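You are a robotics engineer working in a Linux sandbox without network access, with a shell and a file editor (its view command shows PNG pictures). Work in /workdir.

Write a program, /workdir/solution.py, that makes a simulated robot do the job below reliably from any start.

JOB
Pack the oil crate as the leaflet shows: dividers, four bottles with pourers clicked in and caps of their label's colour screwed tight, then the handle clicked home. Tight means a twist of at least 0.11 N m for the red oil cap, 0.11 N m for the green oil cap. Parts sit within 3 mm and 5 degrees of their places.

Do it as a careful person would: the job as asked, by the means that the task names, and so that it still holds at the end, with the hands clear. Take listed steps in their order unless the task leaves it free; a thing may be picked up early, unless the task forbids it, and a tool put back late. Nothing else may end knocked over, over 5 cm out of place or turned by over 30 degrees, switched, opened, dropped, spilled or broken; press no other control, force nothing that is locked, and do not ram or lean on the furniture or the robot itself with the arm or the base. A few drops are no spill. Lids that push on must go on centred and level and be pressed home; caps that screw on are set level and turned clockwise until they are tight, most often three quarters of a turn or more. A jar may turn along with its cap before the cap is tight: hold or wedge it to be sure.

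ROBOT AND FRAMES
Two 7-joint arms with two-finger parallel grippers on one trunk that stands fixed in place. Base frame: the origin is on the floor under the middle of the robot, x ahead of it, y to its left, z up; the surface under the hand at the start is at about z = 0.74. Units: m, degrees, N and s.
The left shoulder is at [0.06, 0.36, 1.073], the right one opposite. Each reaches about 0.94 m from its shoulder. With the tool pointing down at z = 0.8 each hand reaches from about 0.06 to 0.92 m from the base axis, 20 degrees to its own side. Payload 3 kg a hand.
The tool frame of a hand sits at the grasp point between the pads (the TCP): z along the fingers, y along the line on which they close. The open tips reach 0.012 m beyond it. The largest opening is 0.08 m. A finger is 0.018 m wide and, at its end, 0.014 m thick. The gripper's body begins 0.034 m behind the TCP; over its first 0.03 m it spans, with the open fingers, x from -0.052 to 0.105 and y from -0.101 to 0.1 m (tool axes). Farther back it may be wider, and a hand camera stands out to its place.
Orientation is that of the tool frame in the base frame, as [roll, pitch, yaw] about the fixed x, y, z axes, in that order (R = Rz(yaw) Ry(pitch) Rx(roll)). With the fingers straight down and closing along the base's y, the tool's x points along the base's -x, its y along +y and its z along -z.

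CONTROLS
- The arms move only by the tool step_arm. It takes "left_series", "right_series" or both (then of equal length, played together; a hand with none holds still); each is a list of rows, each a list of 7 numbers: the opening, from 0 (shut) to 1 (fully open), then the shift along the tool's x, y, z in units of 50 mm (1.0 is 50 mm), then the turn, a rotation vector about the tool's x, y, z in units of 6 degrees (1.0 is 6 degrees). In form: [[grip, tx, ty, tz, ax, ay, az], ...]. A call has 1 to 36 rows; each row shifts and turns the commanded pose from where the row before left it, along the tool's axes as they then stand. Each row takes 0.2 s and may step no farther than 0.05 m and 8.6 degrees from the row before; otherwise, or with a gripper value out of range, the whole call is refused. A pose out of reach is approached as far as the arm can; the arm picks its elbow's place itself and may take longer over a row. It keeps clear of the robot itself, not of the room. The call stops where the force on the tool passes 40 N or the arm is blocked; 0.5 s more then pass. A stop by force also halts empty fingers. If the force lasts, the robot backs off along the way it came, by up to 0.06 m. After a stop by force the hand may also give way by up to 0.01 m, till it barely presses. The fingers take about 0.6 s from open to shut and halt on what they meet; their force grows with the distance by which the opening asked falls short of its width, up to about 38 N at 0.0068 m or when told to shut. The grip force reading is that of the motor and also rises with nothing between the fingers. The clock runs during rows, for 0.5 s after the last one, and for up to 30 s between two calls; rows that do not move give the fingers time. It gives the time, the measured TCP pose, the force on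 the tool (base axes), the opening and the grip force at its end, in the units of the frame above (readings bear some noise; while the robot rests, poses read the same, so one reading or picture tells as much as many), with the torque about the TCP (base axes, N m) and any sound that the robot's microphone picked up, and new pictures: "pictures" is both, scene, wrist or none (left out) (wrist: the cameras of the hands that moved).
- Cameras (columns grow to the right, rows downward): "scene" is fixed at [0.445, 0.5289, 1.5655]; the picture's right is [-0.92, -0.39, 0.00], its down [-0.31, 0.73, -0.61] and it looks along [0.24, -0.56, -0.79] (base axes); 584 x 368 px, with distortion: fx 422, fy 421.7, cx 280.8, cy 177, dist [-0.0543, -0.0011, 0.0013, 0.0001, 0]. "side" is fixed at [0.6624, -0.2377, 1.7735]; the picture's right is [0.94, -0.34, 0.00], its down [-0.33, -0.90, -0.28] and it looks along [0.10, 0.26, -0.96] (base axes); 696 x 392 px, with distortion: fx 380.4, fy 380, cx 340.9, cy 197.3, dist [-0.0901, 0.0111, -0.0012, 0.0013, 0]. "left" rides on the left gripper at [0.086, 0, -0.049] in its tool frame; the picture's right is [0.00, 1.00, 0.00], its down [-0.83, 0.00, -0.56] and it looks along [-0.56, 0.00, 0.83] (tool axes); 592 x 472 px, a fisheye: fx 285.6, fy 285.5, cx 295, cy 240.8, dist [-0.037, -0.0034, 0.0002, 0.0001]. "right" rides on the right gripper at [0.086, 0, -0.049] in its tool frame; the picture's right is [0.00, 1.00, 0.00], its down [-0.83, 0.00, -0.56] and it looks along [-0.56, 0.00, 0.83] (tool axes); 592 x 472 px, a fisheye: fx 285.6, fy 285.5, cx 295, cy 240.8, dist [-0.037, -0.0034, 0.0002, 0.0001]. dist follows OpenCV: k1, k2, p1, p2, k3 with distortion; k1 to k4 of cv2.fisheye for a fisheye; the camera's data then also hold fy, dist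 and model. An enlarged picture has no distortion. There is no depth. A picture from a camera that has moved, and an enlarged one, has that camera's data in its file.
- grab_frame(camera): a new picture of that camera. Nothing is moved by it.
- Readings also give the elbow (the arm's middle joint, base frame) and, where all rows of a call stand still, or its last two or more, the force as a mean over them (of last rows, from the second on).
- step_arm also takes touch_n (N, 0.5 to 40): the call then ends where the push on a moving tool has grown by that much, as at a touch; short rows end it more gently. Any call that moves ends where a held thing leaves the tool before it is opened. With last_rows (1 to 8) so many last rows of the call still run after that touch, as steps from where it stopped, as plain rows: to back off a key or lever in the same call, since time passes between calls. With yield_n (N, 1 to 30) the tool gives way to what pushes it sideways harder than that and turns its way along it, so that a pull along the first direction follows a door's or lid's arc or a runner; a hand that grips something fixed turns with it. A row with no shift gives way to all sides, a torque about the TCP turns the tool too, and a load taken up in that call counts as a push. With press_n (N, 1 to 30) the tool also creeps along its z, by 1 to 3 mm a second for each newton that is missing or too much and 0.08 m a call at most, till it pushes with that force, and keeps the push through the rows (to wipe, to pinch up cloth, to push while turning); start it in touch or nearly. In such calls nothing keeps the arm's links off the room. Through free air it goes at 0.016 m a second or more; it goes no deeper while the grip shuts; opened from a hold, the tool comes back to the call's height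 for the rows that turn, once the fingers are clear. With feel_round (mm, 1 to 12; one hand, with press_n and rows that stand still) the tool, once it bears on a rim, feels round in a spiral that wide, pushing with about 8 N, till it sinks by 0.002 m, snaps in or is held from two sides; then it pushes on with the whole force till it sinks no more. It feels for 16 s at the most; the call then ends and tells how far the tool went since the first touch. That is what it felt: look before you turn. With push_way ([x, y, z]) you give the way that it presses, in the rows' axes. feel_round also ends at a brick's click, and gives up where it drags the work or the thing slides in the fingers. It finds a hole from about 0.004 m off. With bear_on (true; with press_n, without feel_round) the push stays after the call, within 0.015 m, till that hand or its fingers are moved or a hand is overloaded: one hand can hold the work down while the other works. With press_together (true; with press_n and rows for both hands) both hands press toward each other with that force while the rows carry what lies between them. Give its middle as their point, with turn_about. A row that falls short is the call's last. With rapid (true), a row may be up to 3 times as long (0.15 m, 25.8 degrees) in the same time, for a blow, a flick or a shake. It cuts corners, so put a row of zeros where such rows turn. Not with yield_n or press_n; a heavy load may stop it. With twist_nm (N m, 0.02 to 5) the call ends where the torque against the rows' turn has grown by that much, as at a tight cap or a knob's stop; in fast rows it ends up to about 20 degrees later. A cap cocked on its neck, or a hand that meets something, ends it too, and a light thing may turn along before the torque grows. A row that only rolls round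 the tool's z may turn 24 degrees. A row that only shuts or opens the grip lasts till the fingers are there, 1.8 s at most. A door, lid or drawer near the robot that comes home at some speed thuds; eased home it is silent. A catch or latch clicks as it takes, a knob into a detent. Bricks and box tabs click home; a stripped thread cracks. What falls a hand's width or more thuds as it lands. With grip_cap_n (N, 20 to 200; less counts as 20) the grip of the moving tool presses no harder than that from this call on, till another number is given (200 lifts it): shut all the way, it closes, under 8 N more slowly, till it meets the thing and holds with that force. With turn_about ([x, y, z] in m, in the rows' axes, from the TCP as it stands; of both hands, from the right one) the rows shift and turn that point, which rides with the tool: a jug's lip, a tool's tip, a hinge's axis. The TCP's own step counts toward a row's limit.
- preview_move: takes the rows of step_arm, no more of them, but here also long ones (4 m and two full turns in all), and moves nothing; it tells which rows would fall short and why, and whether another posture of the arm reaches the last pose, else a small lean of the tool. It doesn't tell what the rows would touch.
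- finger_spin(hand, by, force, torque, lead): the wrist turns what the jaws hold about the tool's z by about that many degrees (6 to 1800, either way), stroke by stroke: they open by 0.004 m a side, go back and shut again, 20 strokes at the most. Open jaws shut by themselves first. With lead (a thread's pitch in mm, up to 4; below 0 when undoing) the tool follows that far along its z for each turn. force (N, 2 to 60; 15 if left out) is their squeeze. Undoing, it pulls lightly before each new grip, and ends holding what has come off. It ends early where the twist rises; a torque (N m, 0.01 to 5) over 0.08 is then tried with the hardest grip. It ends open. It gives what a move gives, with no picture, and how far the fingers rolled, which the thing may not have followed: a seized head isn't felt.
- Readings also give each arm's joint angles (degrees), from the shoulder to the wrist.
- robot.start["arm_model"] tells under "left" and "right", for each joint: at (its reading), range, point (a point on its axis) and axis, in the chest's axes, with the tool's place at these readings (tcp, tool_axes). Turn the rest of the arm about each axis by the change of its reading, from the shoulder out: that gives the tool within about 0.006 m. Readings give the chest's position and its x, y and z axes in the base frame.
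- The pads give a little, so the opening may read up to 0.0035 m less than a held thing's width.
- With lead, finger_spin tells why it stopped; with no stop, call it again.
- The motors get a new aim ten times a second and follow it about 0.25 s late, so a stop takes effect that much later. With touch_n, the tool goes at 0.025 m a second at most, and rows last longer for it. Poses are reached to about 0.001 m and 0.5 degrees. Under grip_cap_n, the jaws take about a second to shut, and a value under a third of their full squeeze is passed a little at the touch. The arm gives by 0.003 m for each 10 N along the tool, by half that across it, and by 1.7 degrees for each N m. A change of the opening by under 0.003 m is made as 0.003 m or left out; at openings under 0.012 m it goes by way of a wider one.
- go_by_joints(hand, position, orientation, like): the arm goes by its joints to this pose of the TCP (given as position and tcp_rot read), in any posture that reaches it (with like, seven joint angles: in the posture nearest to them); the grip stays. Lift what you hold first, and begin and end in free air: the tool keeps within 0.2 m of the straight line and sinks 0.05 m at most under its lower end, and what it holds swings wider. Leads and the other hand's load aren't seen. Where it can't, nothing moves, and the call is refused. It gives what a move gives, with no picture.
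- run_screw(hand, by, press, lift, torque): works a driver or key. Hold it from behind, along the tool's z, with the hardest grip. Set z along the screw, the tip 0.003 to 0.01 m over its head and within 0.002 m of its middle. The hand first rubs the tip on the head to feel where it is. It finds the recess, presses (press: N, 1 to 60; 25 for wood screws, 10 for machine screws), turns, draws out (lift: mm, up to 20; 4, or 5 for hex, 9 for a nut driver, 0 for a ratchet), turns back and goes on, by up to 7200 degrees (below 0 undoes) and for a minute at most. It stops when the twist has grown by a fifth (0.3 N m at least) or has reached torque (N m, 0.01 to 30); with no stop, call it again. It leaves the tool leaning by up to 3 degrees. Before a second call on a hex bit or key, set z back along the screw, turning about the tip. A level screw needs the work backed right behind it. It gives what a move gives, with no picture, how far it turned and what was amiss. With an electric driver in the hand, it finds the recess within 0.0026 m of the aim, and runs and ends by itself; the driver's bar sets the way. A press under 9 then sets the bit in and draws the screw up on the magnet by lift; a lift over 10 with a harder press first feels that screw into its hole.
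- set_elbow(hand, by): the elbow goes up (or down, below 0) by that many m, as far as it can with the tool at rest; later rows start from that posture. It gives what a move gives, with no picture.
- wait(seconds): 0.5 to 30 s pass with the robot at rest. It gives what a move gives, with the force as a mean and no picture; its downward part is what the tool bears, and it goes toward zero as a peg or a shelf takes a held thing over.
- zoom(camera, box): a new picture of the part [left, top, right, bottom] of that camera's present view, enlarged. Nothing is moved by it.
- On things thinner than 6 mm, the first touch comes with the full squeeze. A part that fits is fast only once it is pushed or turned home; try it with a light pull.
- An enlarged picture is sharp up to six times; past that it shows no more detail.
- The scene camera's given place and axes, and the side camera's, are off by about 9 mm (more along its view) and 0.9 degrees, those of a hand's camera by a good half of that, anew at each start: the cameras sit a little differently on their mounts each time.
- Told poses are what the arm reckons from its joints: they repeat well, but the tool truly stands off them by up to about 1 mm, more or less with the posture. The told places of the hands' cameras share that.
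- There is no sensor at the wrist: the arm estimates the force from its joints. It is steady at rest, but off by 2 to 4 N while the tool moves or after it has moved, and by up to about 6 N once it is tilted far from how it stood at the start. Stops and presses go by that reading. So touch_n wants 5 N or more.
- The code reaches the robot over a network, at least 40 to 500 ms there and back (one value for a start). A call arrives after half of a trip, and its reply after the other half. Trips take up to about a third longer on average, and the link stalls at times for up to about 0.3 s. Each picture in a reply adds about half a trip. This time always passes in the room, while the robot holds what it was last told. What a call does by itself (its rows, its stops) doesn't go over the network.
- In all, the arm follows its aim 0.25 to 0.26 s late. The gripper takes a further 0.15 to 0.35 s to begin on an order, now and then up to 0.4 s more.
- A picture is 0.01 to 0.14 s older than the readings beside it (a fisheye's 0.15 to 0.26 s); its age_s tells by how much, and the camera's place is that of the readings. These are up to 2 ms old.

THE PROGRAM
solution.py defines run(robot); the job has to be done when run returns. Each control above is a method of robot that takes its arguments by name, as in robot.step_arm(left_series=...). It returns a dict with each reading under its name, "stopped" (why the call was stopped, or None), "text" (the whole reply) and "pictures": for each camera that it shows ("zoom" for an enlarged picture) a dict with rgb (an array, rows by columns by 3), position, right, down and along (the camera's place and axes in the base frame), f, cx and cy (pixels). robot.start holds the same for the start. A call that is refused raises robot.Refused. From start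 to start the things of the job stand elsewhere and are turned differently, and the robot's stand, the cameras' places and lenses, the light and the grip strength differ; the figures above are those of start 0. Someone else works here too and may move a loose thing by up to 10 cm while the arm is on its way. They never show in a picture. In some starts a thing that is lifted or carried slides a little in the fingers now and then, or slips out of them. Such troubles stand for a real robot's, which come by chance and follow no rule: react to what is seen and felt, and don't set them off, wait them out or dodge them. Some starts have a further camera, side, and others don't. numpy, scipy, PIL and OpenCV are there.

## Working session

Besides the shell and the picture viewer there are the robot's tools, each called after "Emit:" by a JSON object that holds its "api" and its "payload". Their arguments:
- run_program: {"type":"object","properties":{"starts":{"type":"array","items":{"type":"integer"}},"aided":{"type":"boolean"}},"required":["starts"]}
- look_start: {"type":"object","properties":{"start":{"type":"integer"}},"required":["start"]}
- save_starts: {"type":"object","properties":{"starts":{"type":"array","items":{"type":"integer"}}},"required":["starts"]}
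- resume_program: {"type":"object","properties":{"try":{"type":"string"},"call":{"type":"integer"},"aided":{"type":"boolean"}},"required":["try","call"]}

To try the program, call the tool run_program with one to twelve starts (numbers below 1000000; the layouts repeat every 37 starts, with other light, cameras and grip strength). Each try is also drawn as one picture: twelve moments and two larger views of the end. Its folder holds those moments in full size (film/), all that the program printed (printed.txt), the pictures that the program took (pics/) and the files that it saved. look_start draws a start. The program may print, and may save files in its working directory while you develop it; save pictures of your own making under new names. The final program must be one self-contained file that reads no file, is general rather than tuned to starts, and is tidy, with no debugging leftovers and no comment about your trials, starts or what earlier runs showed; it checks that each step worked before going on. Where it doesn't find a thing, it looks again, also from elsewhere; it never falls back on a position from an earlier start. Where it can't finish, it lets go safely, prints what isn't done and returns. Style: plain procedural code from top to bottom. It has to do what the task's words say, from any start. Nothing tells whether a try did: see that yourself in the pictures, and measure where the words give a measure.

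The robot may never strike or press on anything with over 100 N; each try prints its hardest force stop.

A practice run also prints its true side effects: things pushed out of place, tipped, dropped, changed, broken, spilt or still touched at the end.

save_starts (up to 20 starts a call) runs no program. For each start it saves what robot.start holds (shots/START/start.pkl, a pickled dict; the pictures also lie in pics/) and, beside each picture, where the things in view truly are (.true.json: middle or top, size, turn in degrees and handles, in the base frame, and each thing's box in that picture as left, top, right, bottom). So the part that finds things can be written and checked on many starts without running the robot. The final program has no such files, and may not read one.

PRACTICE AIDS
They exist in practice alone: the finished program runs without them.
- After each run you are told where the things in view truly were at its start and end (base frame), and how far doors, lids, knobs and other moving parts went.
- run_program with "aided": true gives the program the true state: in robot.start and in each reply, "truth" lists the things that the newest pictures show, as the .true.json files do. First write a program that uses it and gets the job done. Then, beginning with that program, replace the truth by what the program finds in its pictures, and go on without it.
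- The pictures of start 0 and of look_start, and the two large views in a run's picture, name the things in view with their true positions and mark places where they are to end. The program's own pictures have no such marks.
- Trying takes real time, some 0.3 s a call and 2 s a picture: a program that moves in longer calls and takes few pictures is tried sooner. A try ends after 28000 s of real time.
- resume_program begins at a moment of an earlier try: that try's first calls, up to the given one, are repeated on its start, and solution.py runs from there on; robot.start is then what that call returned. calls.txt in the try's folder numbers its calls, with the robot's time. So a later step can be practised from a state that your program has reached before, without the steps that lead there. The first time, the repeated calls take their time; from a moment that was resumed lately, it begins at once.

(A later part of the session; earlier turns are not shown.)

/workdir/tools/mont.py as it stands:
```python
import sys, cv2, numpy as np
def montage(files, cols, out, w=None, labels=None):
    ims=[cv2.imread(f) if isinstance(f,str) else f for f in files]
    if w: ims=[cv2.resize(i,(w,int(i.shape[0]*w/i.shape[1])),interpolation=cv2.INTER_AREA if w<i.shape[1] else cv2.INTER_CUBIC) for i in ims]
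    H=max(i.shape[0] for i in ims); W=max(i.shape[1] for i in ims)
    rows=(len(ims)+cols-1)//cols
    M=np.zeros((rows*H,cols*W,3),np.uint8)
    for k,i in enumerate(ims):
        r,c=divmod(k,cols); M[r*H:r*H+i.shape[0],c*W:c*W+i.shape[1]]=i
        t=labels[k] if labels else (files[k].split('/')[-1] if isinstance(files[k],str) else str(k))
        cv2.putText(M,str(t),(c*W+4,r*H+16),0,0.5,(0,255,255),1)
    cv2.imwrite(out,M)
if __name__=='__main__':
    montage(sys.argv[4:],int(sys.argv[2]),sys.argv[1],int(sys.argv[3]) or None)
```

View /workdir/view/chk059.png

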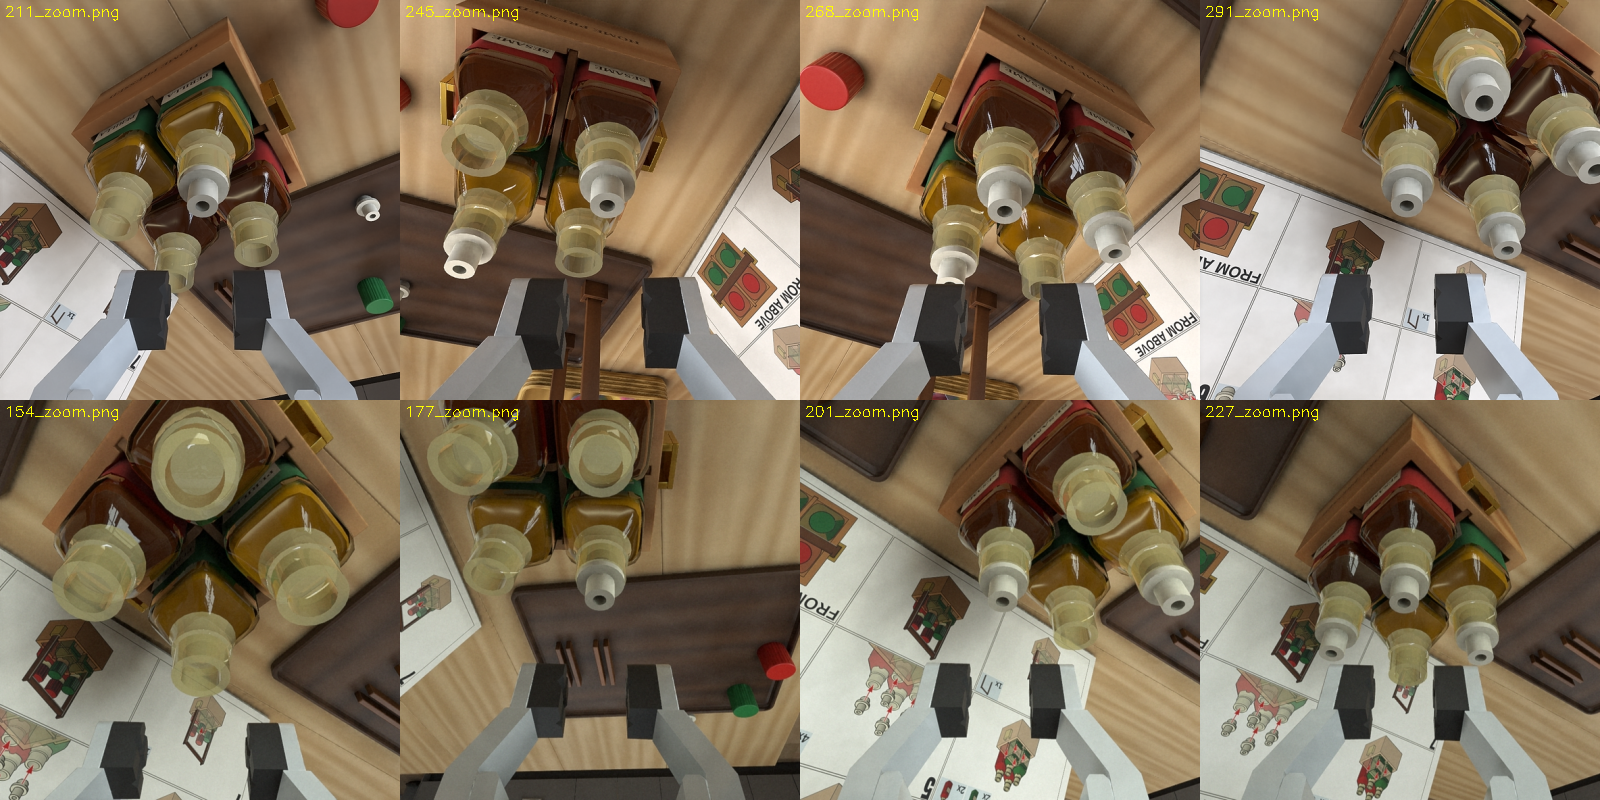

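```bash
cd /workdir && python tools/mont.py view/chk059b.png 3 450 runs/059_start143/pics/{252,284,421}_zoom.png
```

```text
(no output)
```

View /workdir/view/chk059b.png

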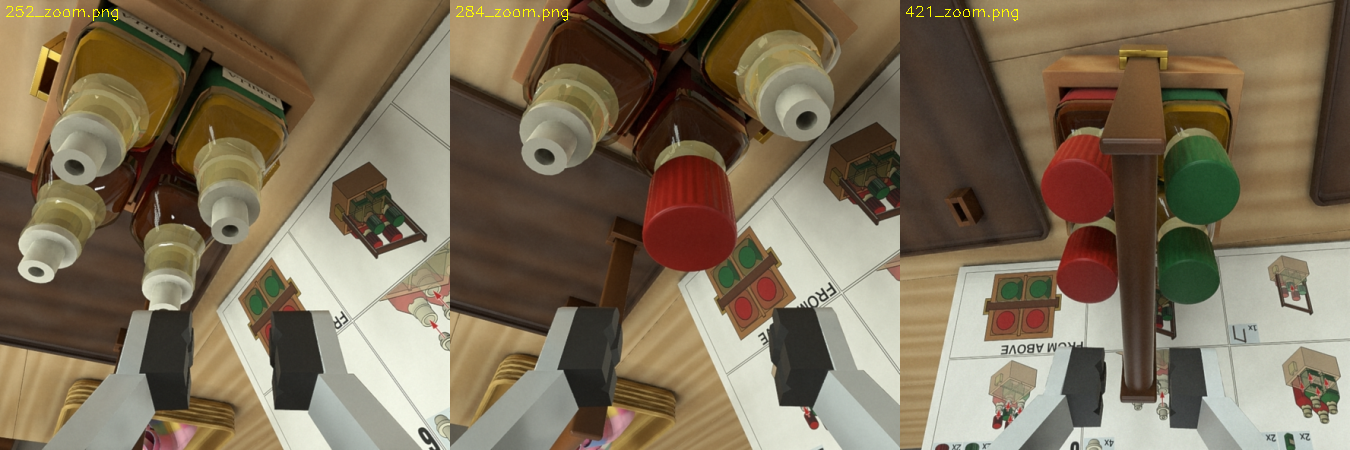

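```bash
cd /workdir && cat src/a_geom.py src/b_view.py src/e_table.py
```

```text
"""Packs the oil crate: dividers, bottles, pourers, caps, then the handle.

The hand cameras are calibrated on the fingers and the crate. Parts are found by
colour in several views and measured by fitting their edges, before each grip and
again in the hand. Each step is checked by depth, force and sight. Units: m, degrees.
"""
from contextlib import suppress
from dataclasses import dataclass
from itertools import product
from types import SimpleNamespace

import cv2
import numpy as np
from scipy.spatial import cKDTree
from scipy.spatial.transform import Rotation

HANDS = ("left", "right")
SHOULDER = {"left": np.array([0.06, 0.36, 1.073]), "right": np.array([0.06, -0.36, 1.073])}
TABLE = 0.74
TRAY = TABLE + 0.005
UP = np.array([0.0, 0.0, 1.0])

# All that the program knows while it runs; run() fills it.
world = SimpleNamespace()


@dataclass(eq=False)
class Thing:
    kind: str
    pose: np.ndarray
    holder: str = None          # the hand that holds it
    grip: np.ndarray = None     # its pose in the axes of that hand's tool
    origin: np.ndarray = None   # its pose before it was last taken
    seat: object = None         # where it is packed


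def amended(record, **changes):
    return SimpleNamespace(**{**vars(record), **changes})


# ---------------------------------------------------------------- poses

def vec(*values):
    return np.array(values, float)


def heading(yaw):
    return vec(np.cos(np.radians(yaw)), np.sin(np.radians(yaw)), 0)


def bearing(v):
    return np.degrees(np.arctan2(v[1], v[0]))


def wrap(angle, period=360):
    return (angle + period / 2) % period - period / 2


def frame(place=(0, 0, 0), turn=(0, 0, 0)):
    """A 4 x 4 pose from a place and a rotation vector in degrees."""
    pose = np.eye(4)
    pose[:3, :3] = Rotation.from_rotvec(np.radians(turn)).as_matrix()
    pose[:3, 3] = place
    return pose


def frames(places, turns):
    poses = np.tile(np.eye(4), (len(places), 1, 1))
    poses[:, :3, :3], poses[:, :3, 3] = turns.as_matrix(), places
    return poses


def upright(x, y, z, yaw=0.0):
    return frame((x, y, z), (0, 0, yaw))


def inverse(pose):
    return np.linalg.inv(pose)


def apply(pose, points):
    return np.asarray(points) @ pose[:3, :3].T + pose[:3, 3]


def shifted(pose, by):
    return frame(by) @ pose


def turn_of(pose):
    return np.degrees(Rotation.from_matrix(pose[:3, :3]).as_rotvec())


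def turn_between(first, second):
    """The shortest turn from one direction to another, as a rotation vector."""
    axis = np.cross(first, second)
    return axis / (np.linalg.norm(axis) + 1e-12) * np.degrees(np.arccos(np.clip(first @ second, -1, 1)))


def tilt_of(pose):
    return np.degrees(np.arccos(np.clip(pose[2, 2], -1, 1)))


def slant_of(pose):
    return min(tilt_of(pose), 180 - tilt_of(pose))


def yaw_of(pose):
    return bearing(pose[:3, 0])


def apart(a, b):
    """Level distance between the places of two poses."""
    return np.linalg.norm(a[:2, 3] - b[:2, 3])


def grid(*axes):
    return np.stack(np.meshgrid(*axes, indexing="ij"), -1).reshape(-1, len(axes))


def span(half, step):
    count = round(half / step)
    return np.arange(-count, count + 1) * step


# ---------------------------------------------------------------- shapes of the parts

def prism(polygon, low, high, tint, pose=np.eye(4), smooth=False):
    """A convex solid: a polygon in mm, counter-clockwise, drawn out along z."""
    polygon, low, high = np.array(polygon) / 1000, low / 1000, high / 1000
    count = len(polygon)
    sides = np.roll(polygon, -1, axis=0) - polygon
    normals = np.c_[sides[:, 1], -sides[:, 0], np.zeros(count)]
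    normals = np.vstack([normals / np.linalg.norm(normals, axis=1)[:, None], -UP, UP]) @ pose[:3, :3].T
    foot = apply(pose, np.c_[polygon, np.full(count, low)])
    top = apply(pose, np.c_[polygon, np.full(count, high)])
    edges = []
    for i in range(count):
        j = (i + 1) % count
        edges += [(foot[i], foot[j], normals[i], normals[-2], False),
                  (top[i], top[j], normals[i], normals[-1], False),
                  (foot[j], top[j], normals[i], normals[j], smooth)]
    offsets = (normals * np.vstack([foot, foot[:1], top[:1]])).sum(1)
    return SimpleNamespace(normals=normals, offsets=offsets, edges=edges, tint=tint, corners=np.vstack([foot, top]))


def block(xs, ys, zs, tint=None, pose=np.eye(4)):
    (x0, x1), (y0, y1) = sorted(xs), sorted(ys)
    return prism([(x0, y0), (x1, y0), (x1, y1), (x0, y1)], *sorted(zs), tint, pose)


def drum(radius, low, high, tint, pose=np.eye(4)):
    return prism([radius * heading(a)[:2] for a in np.arange(0, 360, 15)], low, high, tint, pose, True)


def rounded(half, radius, low, high, tint):
    polygon = [(half - radius) * 2 ** 0.5 * heading(45 + k)[:2] + radius * heading(k + a)[:2]
               for k in (0, 90, 180, 270) for a in (0, 30, 60, 90)]
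    return prism(polygon, low, high, tint, smooth=True)


def depth_in(solid, points):
    return (solid.offsets - points @ solid.normals.T).min(-1)


def shape(solids, step):
    """Samples the edges of some solids, and fills them with points; solids without a tint show no edge."""
    rows, tints = [], []
    for solid in solids:
        for a, b, first, second, smooth in solid.edges if solid.tint else ():
            length = np.linalg.norm(b - a)
            count = max(1, round(length / step), min(4, int(length / 0.0012)) * (len(solid.edges) < 20))
            points = a + ((np.arange(count) + 0.5) / count)[:, None] * (b - a)
            for other in solids:
                if other is not solid and other.tint:
                    points = points[depth_in(other, points) < -1e-5]
            rows += [np.r_[point, (b - a) / length, first, second, smooth] for point in points]
            tints += [solid.tint] * len(points)
    rows = np.array(rows)
    corners = np.vstack([solid.corners for solid in solids])
    low, high = corners.min(0), corners.max(0)
    cloud = grid(*[np.linspace(a + 1e-4, b - 1e-4, int((b - a) / 0.009) + 2) for a, b in zip(low, high)])
    cloud = cloud[np.any([depth_in(solid, cloud) > 0 for solid in solids], axis=0)]
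    return SimpleNamespace(solids=solids, points=rows[:, :3], tangents=rows[:, 3:6],
                           faces=(rows[:, 6:9], rows[:, 9:12]), smooth=rows[:, 12] > 0,
                           tints=np.array(tints), main_tint=max(sorted(set(tints) - {"any"}), key=tints.count),
                           low=low, high=high, middle=(low + high) / 2,
                           hull=block(*1000 * np.array([low, high]).T), cloud=np.vstack([cloud, corners]))


def crate_shape():
    """The sockets lie on its x axis."""
    solids = [block((-52, 52), (-52, 52), (0, 8))]
    for k in range(4):
        side = upright(0, 0, 0, 90 * k)
        solids += [block((51.2, 60), (3.1, 60), (0, 66), "pine", side),
                   block((51.2, 60), (-51.2, -3.1), (0, 66), "pine", side),
                   block((54.9, 60), (-3.1, 3.1), (0, 66), "pine", side)]
        if k % 2 == 0:
            solids += [block((67, 70.5), (-14.3, 14.3), (31, 60), "brass", side),
                       block((60, 67), (10.3, 14.3), (31, 60), "brass", side),
                       block((60, 67), (-14.3, -10.3), (31, 60), "brass", side)]
    return shape(solids, 0.005)


def divider_shape():
    """The slot opens toward its z axis."""
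    half = [(3, 0), (54, 0), (54, 56), (5, 56), (3, 54)]
    halves = [prism(half, -2.5, 2.5, "pine", upright(0, 0, 0, yaw) @ frame(turn=(90, 0, 0))) for yaw in (0, 180)]
    return shape(halves + [block((-3, 3), (-2.5, 2.5), (0, 28), "pine")], 0.005)


def bottle_shape(colour):
    """The white labels face along its y axis."""
    labels = [block((-17, 17), (side * 22, side * 23.3), (40.5, 70.5), "any") for side in (1, -1)]
    return shape([rounded(22.5, 8, 0, 98, None), drum(15, 98, 112, None), drum(12.4, 112, 128, "glass"),
                  drum(8, 128.02, 128.04, "any"), rounded(23, 8, 28, 80, colour)] + labels, 0.004)


def cap_shape(colour):
    """Its glossy ends mirror the room; the mouth tells the lower one."""
    return shape([drum(12.25, -0.04, -0.02, "any"), drum(16, 0, 0.5, "any"), drum(16, 0.5, 29, colour),
                  drum(15.4, 29, 30, "any")], 0.004)


def handle_shape():
    bar = frame((0, 0, 0.15), (0, 90, 0))
    return shape([block((60.5, 66), (-9, 9), (0, 160), "walnut"), block((-66, -60.5), (-9, 9), (0, 160), "walnut"),
                  drum(6.5, -60.5, 60.5, "walnut", bar)], 0.005)


SHAPES = {
    "crate": crate_shape(),
    "divider": divider_shape(),
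    "red bottle": bottle_shape("red"),
    "green bottle": bottle_shape("green"),
    "pourer": shape([drum(6.2, 0, 1.5, None), drum(7.7, 1.5, 9, "white"), drum(11.4, 9, 12, "white"),
                     drum(6.6, 12, 23, "white"), drum(3, 23.02, 23.04, "any")], 0.003),
    "red cap": cap_shape("red"),
    "green cap": cap_shape("green"),
    "handle": handle_shape(),
}


# ---------------------------------------------------------------- pictures

NOMINAL_MOUNT = frame((0.086, 0, -0.049), (0, -34.2, 0)) @ frame(turn=(0, 0, 90))

# Straight edges of one finger in the tool's axes, from its pad's face, in mm.
FINGER_EDGES = np.array([
    [9.16, 9.4, 6.41, 9.29, 9.35, -2.83], [5.43, 8.07, -6.46, -4.68, 8.04, -6.53],
    [-8.2, 6.41, -6.3, -8.2, 1.87, -6.2], [8.55, 11.28, 9.56, 8.55, 2.15, 9.56],
    [9.19, 14.31, 6.6, 9.3, 14.3, -1.83], [9.84, 16.43, -8.41, 10.83, 22.9, -19.71],
    [11.02, 25.12, -25.31, 11.1, 25.09, -31.1], [-8.18, 9.37, -9.53, -9.32, 14.47, -17.98]]) / 1000
PALM_EDGE = np.array([[14.8, -60, -35.1, 14.8, 60, -35.1]]) / 1000


def make_view(hand, picture, place, width):
    """A picture as logarithmic brightness and two hues, with the pose of the tool that took it."""
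    axes = np.column_stack([picture["right"], picture["down"], picture["along"]])
    tool = frame(place)
    tool[:3, :3] = Rotation.from_matrix(axes @ NOMINAL_MOUNT[:3, :3].T).as_matrix()
    mix = np.array([[0.33, 1, 0], [0.45, -1, 1], [0.22, 0, -1]], np.float32)
    image = cv2.GaussianBlur(np.log(picture["rgb"].astype(np.float32) + 20) @ mix, (0, 0), 0.8)
    return SimpleNamespace(hand=hand, image=image, tool=tool, width=width, maps={},
                           focal=vec(picture["f"], picture.get("fy", picture["f"])),
                           middle=vec(picture["cx"], picture["cy"]),
                           lens=picture["dist"] if picture.get("model") == "fisheye" else None)


def camera_of(view):
    return view.tool @ world.mount[view.hand]


def pixels(view, points):
    """Where points given in the camera's axes show in its picture."""
    if view.lens is None:
        scale = 1 / np.maximum(points[..., 2], 1e-4)
    else:
        radius = np.hypot(points[..., 0], points[..., 1]) + 1e-9
        angle = np.arctan2(radius, points[..., 2])
        scale = angle * np.polyval([*view.lens[3::-1], 1], angle * angle) / radius
    return view.middle + view.focal * points[..., :2] * scale[..., None]


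def project(view, points):
    return pixels(view, apply(inverse(camera_of(view)), points))


def in_picture(view, spots):
    rows, columns = view.image.shape[:2]
    inside = (spots.min(-1) > 5) & (spots[..., 0] < columns - 6) & (spots[..., 1] < rows - 6)
    return inside if view.lens is None else inside & (np.linalg.norm(spots - view.middle, axis=-1) < 282)


def sample(image, spots):
    rows = spots.reshape(len(spots), -1, 2).astype(np.float32, copy=False)
    values = cv2.remap(image, rows, None, cv2.INTER_LINEAR, borderMode=cv2.BORDER_REPLICATE)
    return values.reshape(spots.shape[:-1] + image.shape[2:])


def hidden(eye, points, solids):
    """Which points lie behind one of the solids, seen from the eye."""
    rays = points - eye
    reach = 1 - 0.0006 / np.linalg.norm(rays, axis=1)
    behind = np.zeros(len(points), bool)
    for solid in solids:
        room, speed = solid.offsets - 5e-5 - solid.normals @ eye, rays @ solid.normals.T
        steps = room / np.where(abs(speed) < 1e-12, 1e-12, speed)
        enter = np.where(speed <= -1e-12, steps, 0).max(1)
        behind |= enter < np.minimum(np.where(speed > -1e-12, steps, 1).min(1), reach)
    return behind


def hand_solids(width):
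    half = 500 * width
    solids = [block((-34, 22), (-105, 105), (-130, -33))]
    for side in (1, -1):
        solids += [block((-10, 10), (side * half, side * (half + 16)), (-8, 11)),
                   block((-12, 12), (side * (half + 7), side * (half + 27)), (-34, -8))]
    return solids


def behind_hand(view, points):
    return hidden(world.mount[view.hand][:3, 3], apply(inverse(view.tool), points), hand_solids(view.width))


# ---------------------------------------------------------------- the table and its trays

TRAY_HALF = vec(0.15, 0.125)

# Half sizes and heights of the stands in which some parts come.
STANDS = {"divider": ((0.04, 0.012), 0.017), "handle": ((0.076, 0.018), 0.03)}


def find_trays(views, cells):
    dark = layer(views, cells, "tray", TABLE + 0.008)[0]
    reach = span(0.23, CELL)
    points = grid(reach, reach, [0.0])
    yaws, scores = np.arange(-15, 16, 1.5), []
    for yaw in yaws:
        outside = (abs(apply(upright(0, 0, 0, -yaw), points)[:, :2]) - TRAY_HALF).max(1).reshape(len(reach), -1)
        kernel = (-np.sign(outside) * (abs(outside) < 0.02)).astype(np.float32)
        scores.append(cv2.filter2D(dark, -1, kernel / kernel.clip(0).sum(), borderType=cv2.BORDER_CONSTANT))
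    scores, trays = np.array(scores), []
    for _ in range(2):
        turn, *place = np.unravel_index(scores.argmax(), scores.shape)
        if scores.max() < 0.3:
            break
        trays.append(upright(*cells[tuple(place)][:2], TABLE, yaws[turn]))
        scores[:, np.linalg.norm(cells - cells[tuple(place)], axis=2) < 0.24] = 0
    return trays


def off_tray(points):
    """Level distance from the nearest tray's outline; below zero on a tray."""
    distances = [(abs(apply(inverse(tray), points)[..., :2]) - TRAY_HALF).max(-1) for tray in world.trays]
    return np.min(distances + [np.ones(points.shape[:-1])], axis=0)


def level_at(points):
    return np.where(off_tray(points) < 0, TRAY, TABLE)[()]


def room_at(points):
    """How far the level surface goes on around each point."""
    return sample(world.room, (points[..., 1::-1] - (AREA[1][0], AREA[0][0])) / CELL)


def map_table(views):
    """Maps where there is level room, and what stands in the hands' way besides the parts."""
    cells = cells_of(AREA)
    outside = off_tray(cells)
    xs, ys = cells[..., 0], cells[..., 1]
    across = (ys[0] > ys[outside < 0].min() - 0.14) & (ys[0] < ys[outside < 0].max() + 0.14)
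    wood = layer(views, cells, "table", TABLE)[0]
    profile = np.median((wood + layer(views, cells, "bright", TABLE)[0])[:, across], axis=1)
    before_trays = abs(xs[2:-2, 0] - xs[outside < 0].min() + 0.08) < 0.075
    front = xs[2:-2, 0][np.argmax((profile[4:] - profile[:-4]) * before_trays)]

    parts = np.vstack([cloud_of(thing) for thing in world.things])
    near_part = cKDTree(parts[:, :2]).query(cells[..., :2], distance_upper_bound=0.03)[0] < 0.03
    strange = ((wood < 0.3) & (outside > 0.006) & ~near_part & (xs > front)).astype(np.uint8)
    strange = cv2.blur(strange.astype(np.float32), (21, 21)) > 0.5
    heights = np.minimum(0.01 + 1.2 * CELL * np.cumsum(strange, axis=0), 0.22) * strange
    heights[(outside > -0.012) & (outside < 0.002)] = 0.012
    for pose, half, height in world.stands:
        heights[(abs(apply(inverse(pose), cells)[..., :2]) < half).all(-1)] = height

    level = (heights == 0) & (xs > front) & (xs < xs[outside < 0].max()) & across
    world.room = cv2.distanceTransform(np.pad(level, 1).astype(np.uint8), cv2.DIST_L2, 5)[1:-1, 1:-1] * CELL
    world.fixtures = (cells + (TABLE + heights)[..., None] * UP)[::4, ::4][heights[::4, ::4] > 0]
```

```bash
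cd /workdir && sed -n 1,330p src/i_job.py
```

```text
# ---------------------------------------------------------------- taking and putting

NOTHING = np.zeros((1, 3))


def way_back(tool):
    """A direction in which to draw back from a hold: along the fingers, and upward as far as their gap allows."""
    return (UP - tool[2, 1] * tool[:3, 1] - tool[:3, 2]) / 2


def close_on(plan, back):
    """Brings the open fingers over the last stretch to a thing, and shuts them on it."""
    hand, thing = plan.hand, plan.thing
    pick = thing.pose @ plan.hold @ plan.lean
    move_exactly(hand, shifted(pick, back))
    if feel(hand, -back, 8):
        raise Trouble(f"the hand met something on its way to the {thing.kind}")
    set_opening(hand, 0)
    if abs(width_of(hand) - plan.width) > plan.slack:
        raise Trouble(f"the fingers didn't close well on the {thing.kind}")
    miss = inverse(tool_of(hand)) @ pick
    thing.grip = frame(miss[:3, 3] * (1, 0, 1), turn_of(miss) * (0, 1, 0)) @ inverse(plan.hold)
    thing.holder, world.held_width[hand] = hand, plan.width


def pick_up(plan):
    hand, thing = plan.hand, plan.thing
    make_way_for(hand)
    world.failed_picks.append((hand, plan.pick))
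    world.opening[hand] = min(plan.width + GRIP_PLAY[family(thing)], FULL_OPENING)
    view = look(hand, *route(hand, shifted(plan.pick, 0.04 * way_back(plan.pick))))
    if thing.seat and thing.seat.done:
        check_crate(view)
    elif not locate(thing, [enlarge(view, cloud_of(thing)) if is_round(thing) else view], 0.008, 6, 0.0003):
        raise Trouble(f"the {thing.kind} isn't where it was")
    thing.origin = thing.pose
    close_on(plan, 0.028 * way_back(plan.pick))
    world.failed_picks.pop()


def pass_on(plan):
    """Holds a pinched thing out to the other hand, which takes it by its top; the empty hand then draws back."""
    giver, hand, thing = plan.passing.hand, plan.hand, plan.thing
    lift(giver, 0.025)
    views = [look(giver, *route(giver, plan.meeting @ plan.passing.hold))]
    world.busy.add(hand)
    world.opening[hand] = plan.width + GRIP_PLAY[family(thing)]
    try:
        for back in (0.12, 0.05):
            if not measure_grip(thing, views + [look(hand, thing.pose @ plan.hold @ frame((0, 0, -back)))], "pinch"):
                raise Trouble(f"the {thing.kind} can't be made out in the fingers")
        close_on(plan, -0.028 * (thing.pose @ plan.hold)[:3, 2])
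    finally:
        for empty in filter(lambda either: not held_by(either), HANDS):
            set_opening(empty, width_of(empty) + RELEASE_PLAY)
            move(empty, world.aim[empty] @ frame((0, 0, -0.08)), stride=0.02)
    make_way_for(hand)


def take(plan):
    pick_up(plan.passing or plan)
    if plan.passing:
        pass_on(plan)


def let_go(hand, thing, pose):
    """Opens the fingers around a thing that now rests at this pose, and draws back."""
    thing.holder = None
    relocate(thing, pose)
    set_opening(hand, world.held_width[hand] + RELEASE_PLAY)
    move(hand, shifted(world.aim[hand], 0.045 * way_back(world.aim[hand])), stride=0.02)


def set_down(plan):
    """Carries the held thing to a free place and stands it there, or as nearly as the hand can."""
    hand, thing, righted = plan.hand, plan.thing, is_toppled(plan.thing)
    lift(hand, 0.025)
    view = look(hand, *route(hand, shifted(plan.put, 0.012 * UP)))
    if righted:
        lowest = min(cloud_of(thing)[:, 2].min(), apply(tool_of(hand), HAND_CORNERS)[:, 2].min() - 0.001)
        feel(hand, (level_at(plan.target[:3, 3]) + 0.0005 - lowest) * UP, 6)
        let_go(hand, thing, thing.pose)
        inspect(thing)
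        return
    if family(thing) in GRIP_RANGES and measure_grip(thing, [view, enlarge(view, cloud_of(thing))]):
        move(hand, shifted(plan.target @ inverse(thing.grip), 0.008 * UP))
    feel(hand, -0.02 * UP, 6)
    let_go(hand, thing, plan.target)
    if not locate(thing, [look(hand)], 0.008, 8, 0.0003):
        raise Trouble(f"the {thing.kind} doesn't stand where it was put")


def free_places(thing, needed):
    """Poses at which a loose thing can stand clear of the points that are needed for other work, best first."""
    model = SHAPES[thing.kind]
    radius = np.linalg.norm(model.cloud[:, :2], axis=1).max() + 0.02 * is_toppled(thing)
    spots = thing.pose[:3, 3] + grid(span(0.5, 0.01), span(0.5, 0.01), [0])
    spots = spots[(room_at(spots) > radius + 0.005) & (from_shoulders(spots).min(0) < 0.78)]

    def distance_to(points):
        return cKDTree(points[:, :2]).query(spots[:, :2])[0] - radius

    others = distance_to(np.vstack([cloud_of(other) for other in world.things if other is not thing]))
    wanted = distance_to(np.vstack([cloud_of(other) for other in world.things
                                    if family(other) in ("crate", "divider", "handle")]))
    cost = 3 * np.linalg.norm(spots - thing.pose[:3, 3], axis=1) + ramp(others, 0.04, 0.01) + ramp(wanted, 0.11, 0.04)
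    cost += 2 * ramp(from_shoulders(spots).min(0), 0.72, 0.78)
    if is_toppled(thing):
        cost += 3 * ramp(others, 0.1, 0.01) + ramp(room_at(spots), 0.06, 0.03)
    cost[(others < 0.01) | (distance_to(needed[needed[:, 2] < TRAY + model.high[2] + 0.01]) < 0.018)] = np.inf
    while cost.min(initial=np.inf) < np.inf:
        best = spots[cost.argmin()]
        yield upright(*best[:2], level_at(best))
        cost[np.linalg.norm(spots - best, axis=1) < 0.035] = np.inf


def room_to_pick(plan):
    first = plan.passing or plan
    return apply(first.pick, hand_points(first.width + GRIP_PLAY[family(plan.thing)], 0.008))


def can_take(plan):
    """Asks the robot whether its arms can do a pick and the put that follows."""
    first = plan.passing or plan
    make_way_for(first.hand)
    ways = {first.hand: route(first.hand, first.pick)}
    for step in (plan.passing, plan) if plan.passing else ():
        ways.setdefault(step.hand, []).append(plan.meeting @ step.hold)
    ways[plan.hand] += [shifted(plan.put, 0.1 * UP), plan.put]
    return all(can_reach(hand, *poses) for hand, poses in ways.items())


def park(thing, needed=NOTHING, depth=0):
    """Stands a loose thing clear of the points that are needed for other work; tells whether anything was moved."""
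    for ways_to_hold in (holds, rough_holds) if is_round(thing) else (holds,):
        options = all_pick_options(thing, ways_to_hold)[:4 if is_round(thing) else 12]
        unblocked = [option for option in options if not option.blockers]
        if options and not unblocked and depth < 2:
            also_needed = np.vstack([needed, room_to_pick(options[0])])
            if any(park(other, also_needed, depth + 1) for other in options[0].blockers):
                return True
        for place in free_places(thing, needed) if unblocked else ():
            plan = plan_move(unblocked, turned_alike(place, 20))
            if plan and not plan.blockers and can_take(plan):
                take(plan)
                set_down(plan)
                return True
    return False


def clear_way(plan, needed=NOTHING):
    """Parks one of the things that stand in the way of a plan; tells whether it could."""
    needed = np.vstack([needed, room_to_pick(plan), apply(plan.put, hand_points(plan.width + RELEASE_PLAY, 0.008))])
    return any(park(thing, needed) for thing in sorted(plan.blockers, key=lambda thing: -SHAPES[thing.kind].high[2]))


def slide_clear(thing):
    """Does one step toward sliding a fallen part to where it can be pinched; tells whether it could."""
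    plan = plan_slide(thing)
    if not plan or plan.blockers:
        return plan and clear_way(plan, plan.swept)
    hand = plan.hand
    make_way_for(hand)
    world.failed_picks.append((hand, plan.pick))
    world.opening[hand] = 0
    if not locate(thing, [look(hand, *route(hand, shifted(plan.pick, 0.04 * UP)))], 0.008, 6, 0.0003):
        raise Trouble(f"the {thing.kind} isn't where it was")
    feel(hand, -0.055 * UP, 6)
    play({hand: still(hand, 2) + rows_through(hand, [shifted(world.aim[hand], plan.way)], 0.005)}, press_n=8)
    thing.pose = plan.end.pose
    look_over_table()
    return True


# ---------------------------------------------------------------- getting ready

LONGEST_DRAW = 0.045
CRATE_FOOTPRINT = np.vstack([grid(span(0.06, 0.01), span(0.06, 0.01), [0]),
                             grid([-0.071, 0.071], span(0.015, 0.015), [0])])


def stand_up_toppled():
    """Does one step toward standing up the small parts that lie; tells whether a step was done."""
    return any(park(thing) for thing in world.things if is_toppled(thing))


def draw_tray_closer():
    """If the far divider is out of reach, draws its tray a little closer by the near one; tells whether it did."""
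    dividers = [thing for thing in loose_things() if thing.kind == "divider"]
    if len(dividers) < 2 or world.tray_drawn:
        return False
    near, far = sorted(dividers, key=lambda thing: thing.pose[0, 3])
    toward = heading(180 + wrap(yaw_of(near.pose) + 90, 180))
    picks = [far.pose @ way.hold @ way.lean for way in holds(far) if way.cost < 2.3]
    way = next((way for way in np.arange(0, LONGEST_DRAW, 0.002) for pick in picks
                if spare_reach("left", shifted(pick, way * toward)) > 0.006), LONGEST_DRAW)
    if way < 0.003:
        return False
    way = min(way + 0.01, LONGEST_DRAW)
    plan = plan_move(all_pick_options(near), [shifted(near.pose, way * toward)], [far])
    if not plan:
        return False
    tray = min(world.trays, key=lambda tray: apart(tray, near.pose))
    swept = apply(shifted(tray, way * toward), grid(*[span(half, 0.005) for half in TRAY_HALF + 0.01], [0]))
    swept = swept[off_tray(swept) > 0]
    plan.blockers |= {thing for thing in world.things if can_park(thing) and off_tray(middle_of(thing)) > 0
                      and cKDTree(swept[:, :2]).query(cloud_of(thing)[:, :2])[0].min() < 0.004}
    if plan.blockers:
        return clear_way(plan, swept)
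    take(plan)
    world.tray_drawn = True
    world.stands = [(shifted(pose, way * toward) if apart(pose, near.pose) < 0.1 else pose, *size)
                    for pose, *size in world.stands]
    move(plan.hand, plan.put, stride=0.002)
    let_go(plan.hand, near, plan.target)
    for thing in world.things:
        if thing is not near and (abs(apply(inverse(tray), middle_of(thing))[:2]) < TRAY_HALF).all():
            thing.pose = shifted(thing.pose, way * toward)
    look_over_table()
    return True


def farther_shoulder(places):
    return from_shoulders(places).max(0)


def gaps_to_crate(pose):
    """How far each loose thing would be from the crate at this pose."""
    local = apply(inverse(pose), [middle_of(thing) for thing in loose_things()])
    return (abs(local[:, :2]) - (0.07, 0.06)).max(1) - [1.2 * SHAPES[thing.kind].high[1] for thing in loose_things()]


def bring_crate_closer():
    """Does one step toward standing the crate where both hands reach all of it; tells whether one was needed."""
    crate = world.crate
    now = farther_shoulder(crate.pose[:3, 3])
    if now < 0.75 or any(seat.part and seat.kind != "divider" for seat in world.seats):
        return False
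    places = crate.pose[:3, 3] + grid(span(0.25, 0.01), span(0.25, 0.01), [0])
    places = places[(room_at(places) > 0.06) & (off_tray(places) > 0) & (farther_shoulder(places) < now - 0.015)]
    choices = []
    for place in places:
        for turn in span(45, 15):
            target = upright(*place[:2], TABLE, yaw_of(crate.pose) + turn)
            room = room_at(apply(target, CRATE_FOOTPRINT)).min()
            if room > 0.005:
                gaps = gaps_to_crate(target)
                cost = 120 * max(0, farther_shoulder(place) - 0.73) + abs(turn) / 60 + ramp(room, 0.02, 0.005)
                cost += 2 * apart(target, crate.pose) + (2 * (gaps < 0.01) + ramp(gaps, 0.035, 0.01)).sum()
                choices.append((cost, target, {thing for thing, gap in zip(loose_things(), gaps) if gap < 0.01}))
    options = all_pick_options(crate)
    for cost, target, in_the_way in sorted(choices, key=lambda choice: choice[0])[:20]:
        plan = plan_move(options, [target], in_the_way)
        if plan and all(map(can_park, in_the_way)) and cost < 120 * (now - 0.73):
            plan.blockers |= in_the_way
            if plan.blockers:
                return clear_way(plan, apply(target, CRATE_FOOTPRINT))
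            take(plan)
            set_down(plan)
            return True
    return False


def cost_of_drag(way):
    """How badly the crate would stand after a straight drag; infinite if something is in its way."""
    poses = [shifted(world.crate.pose, part * way) for part in np.linspace(0, 1, 5)]
    rooms = np.array([room_at(apply(pose, CRATE_FOOTPRINT)).min() for pose in poses])
    gaps = np.array([gaps_to_crate(pose) for pose in poses])
    if (rooms < min(rooms[0], 0.005)).any() or rooms[-1] == 0 or (gaps < gaps[0].clip(max=0.008)).any():
        return np.inf
    too_far = max(0, farther_shoulder(poses[-1][:3, 3]) - 0.75)
    return 120 * too_far + 5 * ramp(gaps[-1], 0.06, 0).sum() + 10 * np.linalg.norm(way)


def drag_crate():
    """Drags the loaded crate by an uncapped bottle, into reach and away from loose parts; tells whether it could."""
    packed = [thing for thing in world.things if thing not in loose_things()]
    bottles = [seat.below.below.part for seat in world.seats if "cap" in seat.kind and not seat.part]
    options = {bottle: all_pick_options(bottle) for bottle in bottles if bottle}
    ways = sorted(grid(span(0.12, 0.01), span(0.12, 0.01), [0]), key=cost_of_drag)
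    for way in [way for way in ways[:30] if cost_of_drag(way) < cost_of_drag(0 * way) - 1]:
        plans = [plan_move([option for option in own if abs(option.pick[:3, 1] @ way) > 0.8 * np.linalg.norm(way)],
                           [shifted(bottle.pose, way)], packed) for bottle, own in options.items()]
        plans = [plan for plan in plans if plan and not plan.blockers]
        if plans:
            plan = min(plans, key=lambda plan: plan.cost - 1000 * way @ (plan.pick - world.crate.pose)[:3, 3])
            take(plan)
            plan.thing.holder = None
            move(plan.hand, shifted(world.aim[plan.hand], way), stride=0.004)
            let_go(plan.hand, world.crate, shifted(world.crate.pose, way))
            look_over_table()
            return True
    return False


# ---------------------------------------------------------------- packing

# For each family: how far above its seat it begins to go in, from how much higher the seat is looked at,
# how far above the seat it may come to rest before it is made fast, and how often it is tried.
ENTRY = {"divider": 0.058, "bottle": 0.058, "pourer": 0.008, "cap": 0.0145, "handle": 0.024}
LOOK_FROM = {"divider": 0.02, "bottle": 0.015, "pourer": 0.022, "cap": 0.036, "handle": 0.015}
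RESTS_WITHIN = {"divider": 0.003, "bottle": 0.004, "pourer": 0.005, "cap": 0.0115, "handle": 0.007}
ATTEMPTS = {"divider": 4, "bottle": 4, "pourer": 6, "cap": 8, "handle": 4}

# Where the attempts aim, in the tool's axes, from the measured place.
FEELING_ROUND = np.array([(0, 0), (1.2, 0), (-1.2, 0), (0, 0), (0, 1), (0, -1), (2.4, 0), (-2.4, 0)]) / 1000

# A part that has gone in this deep is let go and looked at: it may have slid in the fingers and be home already.
SURELY_IN = 0.036

# In N m: well above the 0.11 that counts as tight.
CAP_TWIST = 0.28


def make_seats():
    """Where each part belongs, in the order of the leaflet: in the crate's axes, or in those of the part below."""
    def seat(kind, pose, stage, below=None):
        return SimpleNamespace(kind=kind, pose=pose, stage=stage, below=below, part=None, done=False)

    seats = [seat("divider", upright(0, 0, 0.008), 0),
             seat("divider", upright(0, 0, 0.064, 90) @ frame(turn=(180, 0, 0)), 1)]
    for x in (-0.02725, 0.02725):
        for y, colour in ((-0.02725, "green"), (0.02725, "red")):
            bottle = seat(colour + " bottle", upright(x, y, 0.008), 2)
            pourer = seat("pourer", upright(0, 0, 0.12), 3, bottle)
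            seats += [bottle, pourer, seat(colour + " cap", upright(0, 0, -0.004), 4, pourer)]
    return sorted(seats + [seat("handle", upright(0, 0, 0.036), 5)], key=lambda seat: seat.stage)
```

```bash
cd /workdir && sed -n 330,525p src/i_job.py
```

```text
def plan_packing(seats):
    """The cheapest way to fill one of the seats, or to go on with a part that is in its seat but not yet fast."""
    plans = []
    for thing in world.things:
        fitting = [seat for seat in seats
                   if seat.kind == thing.kind and (seat.part is thing or not (seat.part or thing.seat))]
        for hand in HANDS if fitting and not is_toppled(thing) else ():
            options = pick_options(hand, thing)
            for seat in fitting:
                beneath = [parent_of(seat), parent_of(seat.below)] if seat.below else []
                plan = plan_move(options, turned_alike(seat_pose(seat), 15 if is_round(thing) else 180), beneath)
                if plan:
                    plan.seat, plan.turn = seat, inverse(seat_pose(seat)) @ plan.target
                    plans.append(plan)
    return min(plans, key=lambda plan: plan.cost + 0.5 * (plan.hand not in world.busy), default=None)


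def aim_of(plan):
    """The tool pose that brings the held part to its seat, as both were last measured."""
    return seat_pose(plan.seat) @ plan.turn @ inverse(plan.thing.grip)


def measure_both(plan, view):
    """Measures the held part and its seat in the same pictures, so that the camera's errors cancel."""
    thing, parent = plan.thing, parent_of(plan.seat)
    check_crate(view)
    if family(thing) not in GRIP_RANGES:
        return
    views = [view, enlarge(view, np.vstack([cloud_of(thing), cloud_in(plan.seat)]))]
    if not measure_grip(thing, views):
        raise Trouble(f"the {thing.kind} can't be made out in the fingers")
    if parent is not world.crate:
        relocate(parent, shifted(parent.pose, seat_pose(parent.seat)[:3, 3] - parent.pose[:3, 3]))
        locate(parent, views, 0.0025, 2, 0.0001)


def height_over(hand, goal):
    return tool_of(hand)[2, 3] - goal[2, 3]


def nudge_down(hand, goal, height):
    """Pushes lightly toward a height over the goal, and wiggles if resisted; tells whether the tool got there."""
    play({hand: rows_through(hand, [shifted(goal, height * UP)], 0.003)})
    if is_held_up(hand):
        wiggle(hand)
    return not is_held_up(hand)


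def push_down(hand, goal, rests_within):
    """Feels down toward the goal, with a wiggle where the part sticks; tells whether it got there."""
    for _ in range(6):
        feel(hand, -(height_over(hand, goal) + 0.008) * UP, 6)
        if height_over(hand, goal) < rests_within:
            return True
        if not nudge_down(hand, goal, height_over(hand, goal) - 0.003):
            break
    return False


def ease_in(hand, goal, entry, rests_within):
    """Lowers the held part into a narrow place; tells whether it went all the way."""
    if family(held_by(hand)) == "cap":
        feel(hand, -(height_over(hand, goal) + 0.002) * UP, 6)
        return height_over(hand, goal) < rests_within
    if feel(hand, (entry + 0.004 - height_over(hand, goal)) * UP, 8):
        return False
    return (all(nudge_down(hand, goal, max(entry - depth, rests_within)) for depth in (0.003, 0.006))
            and push_down(hand, goal, rests_within))


def lower_into_seat(plan):
    hand, kind = plan.hand, family(plan.thing)
    over = (ENTRY[kind] + LOOK_FROM[kind]) * UP
    packed = np.vstack([cloud_of(thing) for thing in world.things if thing.seat or thing is world.crate])
    lift(hand, 0.025)
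    clear = shifted(aim_of(plan), (packed[:, 2].max() + 0.03 - cloud_in(plan.seat)[:, 2].min()) * UP)
    check_crate(look(hand, *route(hand, within_reach(hand, clear))))
    for aside in FEELING_ROUND[:ATTEMPTS[kind]]:
        measure_both(plan, look(hand, *route_down(hand, shifted(aim_of(plan), over))))
        goal = aim_of(plan) @ frame((*aside, 0))
        move_exactly(hand, shifted(goal, over))
        if ease_in(hand, goal, ENTRY[kind], RESTS_WITHIN[kind]) or height_over(hand, goal) < ENTRY[kind] - SURELY_IN:
            return
        move(hand, shifted(goal, over), stride=0.02)
    raise Trouble(f"the {plan.thing.kind} won't go in")


def click_home(hand):
    """Presses the held part into its seat; tells whether it was heard to click."""
    return any("snap" in play({hand: still(hand, 10)}, press_n=30)["text"] for _ in range(2))


def twists_hard(hand, turn):
    """Turns the gripped cap slowly, bearing down on it so that the crate stays put; tells whether the twist rose."""
    reply = play({hand: still(hand, 3) + turning(hand, 3, turn // 3)}, press_n=20, twist_nm=CAP_TWIST)
    return "torque" in (reply["stopped"] or "")


def screw_tight(hand):
    """Runs the held cap down its three turns of thread; tells whether it was found tight twice at one angle.

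    The bottle turns along till it wedges in its cell, so it is turned back toward the middle of that play.
    """
    x, y, _ = world.aim[hand][:3, 3]
    play({hand: turning(hand, 7, 4)}, press_n=5)
    held_by(hand).holder = None
    call("finger_spin", hand=hand, by=930, torque=CAP_TWIST, lead=3)
    for _ in range(5):
        place = vec(x, y, tool_of(hand)[2, 3])
        set_opening(hand, GRIP_WIDTH["cap"] + RELEASE_PLAY)
        move(hand, tool_pose(place, middle_yaw(hand, place) + 50))
        set_opening(hand, 0)
        if twists_hard(hand, 99):
            play({hand: turning(hand, -1.5, 2)})
            if twists_hard(hand, 12):
                play({hand: turning(hand, -0.9, 2)})
                return True
    return False


def is_home(hand, seat):
    """Looks at a part that was just let go; tells whether it sits right in its seat."""
    view = look(hand)
    if family(seat.part) == "divider":
        place, (yaw, _) = world.aim[hand][:3, 3] + 0.045 * UP, angles_of(hand, world.aim[hand])
        across = tool_pose(place, yaw + np.copysign(70, middle_yaw(hand, place) - yaw))
        views = [view, look(hand, *route(hand, across))]
    else:
        views = [view, enlarge(view, cloud_of(seat.part))]
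    if family(seat.part) == "cap":
        about_cap = frame(tool_of(hand)[:3, 3])
        ranges, spreads = (0.003, 0.003, 0, 0, 0, 24), (0.003, 0.003, 0.0005, 0, 0, 4)
        relocate(world.crate, fit_pose(world.crate, [view], ranges, spreads, about_cap)[0])
    if not (locate(world.crate, [view], 0.006, 4, 0.001) and locate(seat.part, views, 0.004, 4, 0.003)):
        raise Trouble(f"the {seat.kind} isn't seen in its place")
    miss = middle_of(seat.part) - apply(seat_pose(seat), SHAPES[seat.kind].middle)
    if np.linalg.norm(miss[:2]) > 0.005 or miss[2] > 0.003:
        return False
    relocate(seat.part, shifted(seat.part.pose, -miss[2] * UP))
    return True


def pack(plan):
    hand, thing, seat = plan.hand, plan.thing, plan.seat
    again = seat.part is thing
    take(plan)
    if not again:
        lower_into_seat(plan)
        thing.seat, seat.part = seat, thing
    if family(thing) == "cap":
        fast = tilt_of(tool_of(hand)) > 178.5 and screw_tight(hand)
    elif family(thing) in ("pourer", "handle"):
        fast = click_home(hand) or again
    else:
        fast = not again or push_down(hand, aim_of(plan), RESTS_WITHIN[family(thing)])
    height = 0 if fast else max(0, height_over(hand, aim_of(plan)))
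    let_go(hand, thing, shifted(seat_pose(seat) @ plan.turn, height * UP))
    seat.done = is_home(hand, seat) and fast
    if again and not seat.done:
        raise Trouble(f"the {thing.kind} isn't fast in its place")


def make_packable(thing):
    """Does one step toward bringing a loose part to where it can be taken for packing; tells whether it could."""
    if has_fallen(thing):
        return can_park(thing) and park(thing) or slide_clear(thing)
    return can_park(thing) and not is_toppled(thing) and not all_pick_options(thing) and park(thing)


def work_on(seats):
    """Does the next thing that brings one of these seats closer to being done."""
    if stand_up_toppled() or draw_tray_closer() or bring_crate_closer():
        return
    plan = plan_packing([seat for seat in seats if seat.part] or seats)
    if plan and not plan.blockers:
        pack(plan)
    elif not (plan and clear_way(plan) or any(map(make_packable, world.things)) or drag_crate()):
        raise Trouble(f"no way is found to pack a {seats[0].kind}")


def put_back(thing):
    """Returns a held thing to where it was taken; if it was turned upright since, it is stood on a free place."""
    hand, around = thing.holder, obstacles()
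    rest = resting(thing.kind, (180 * (thing.grip[2, 2] > 0), 0, 0))
    targets = [thing.origin]
    if tilt_of(thing.origin @ inverse(thing.grip)) < 180 - STEEPEST_LEAN:
        targets = [target @ rest for place in free_places(thing, NOTHING) for target in turned_alike(place, 30)]
    costs = [rate(hand, target @ inverse(thing.grip), world.held_width[hand], around)[0] for target in targets]
    target = targets[np.argmin(np.round(costs))]
    goal, entry = target @ inverse(thing.grip), STANDS[thing.kind][1] - 0.005 if thing.kind in STANDS else 0.002
    make_way_for(hand)
    move(hand, *route(hand, shifted(goal, (entry + 0.03) * UP)))
    ease_in(hand, goal, entry, 0.002)
    let_go(hand, thing, target)
```

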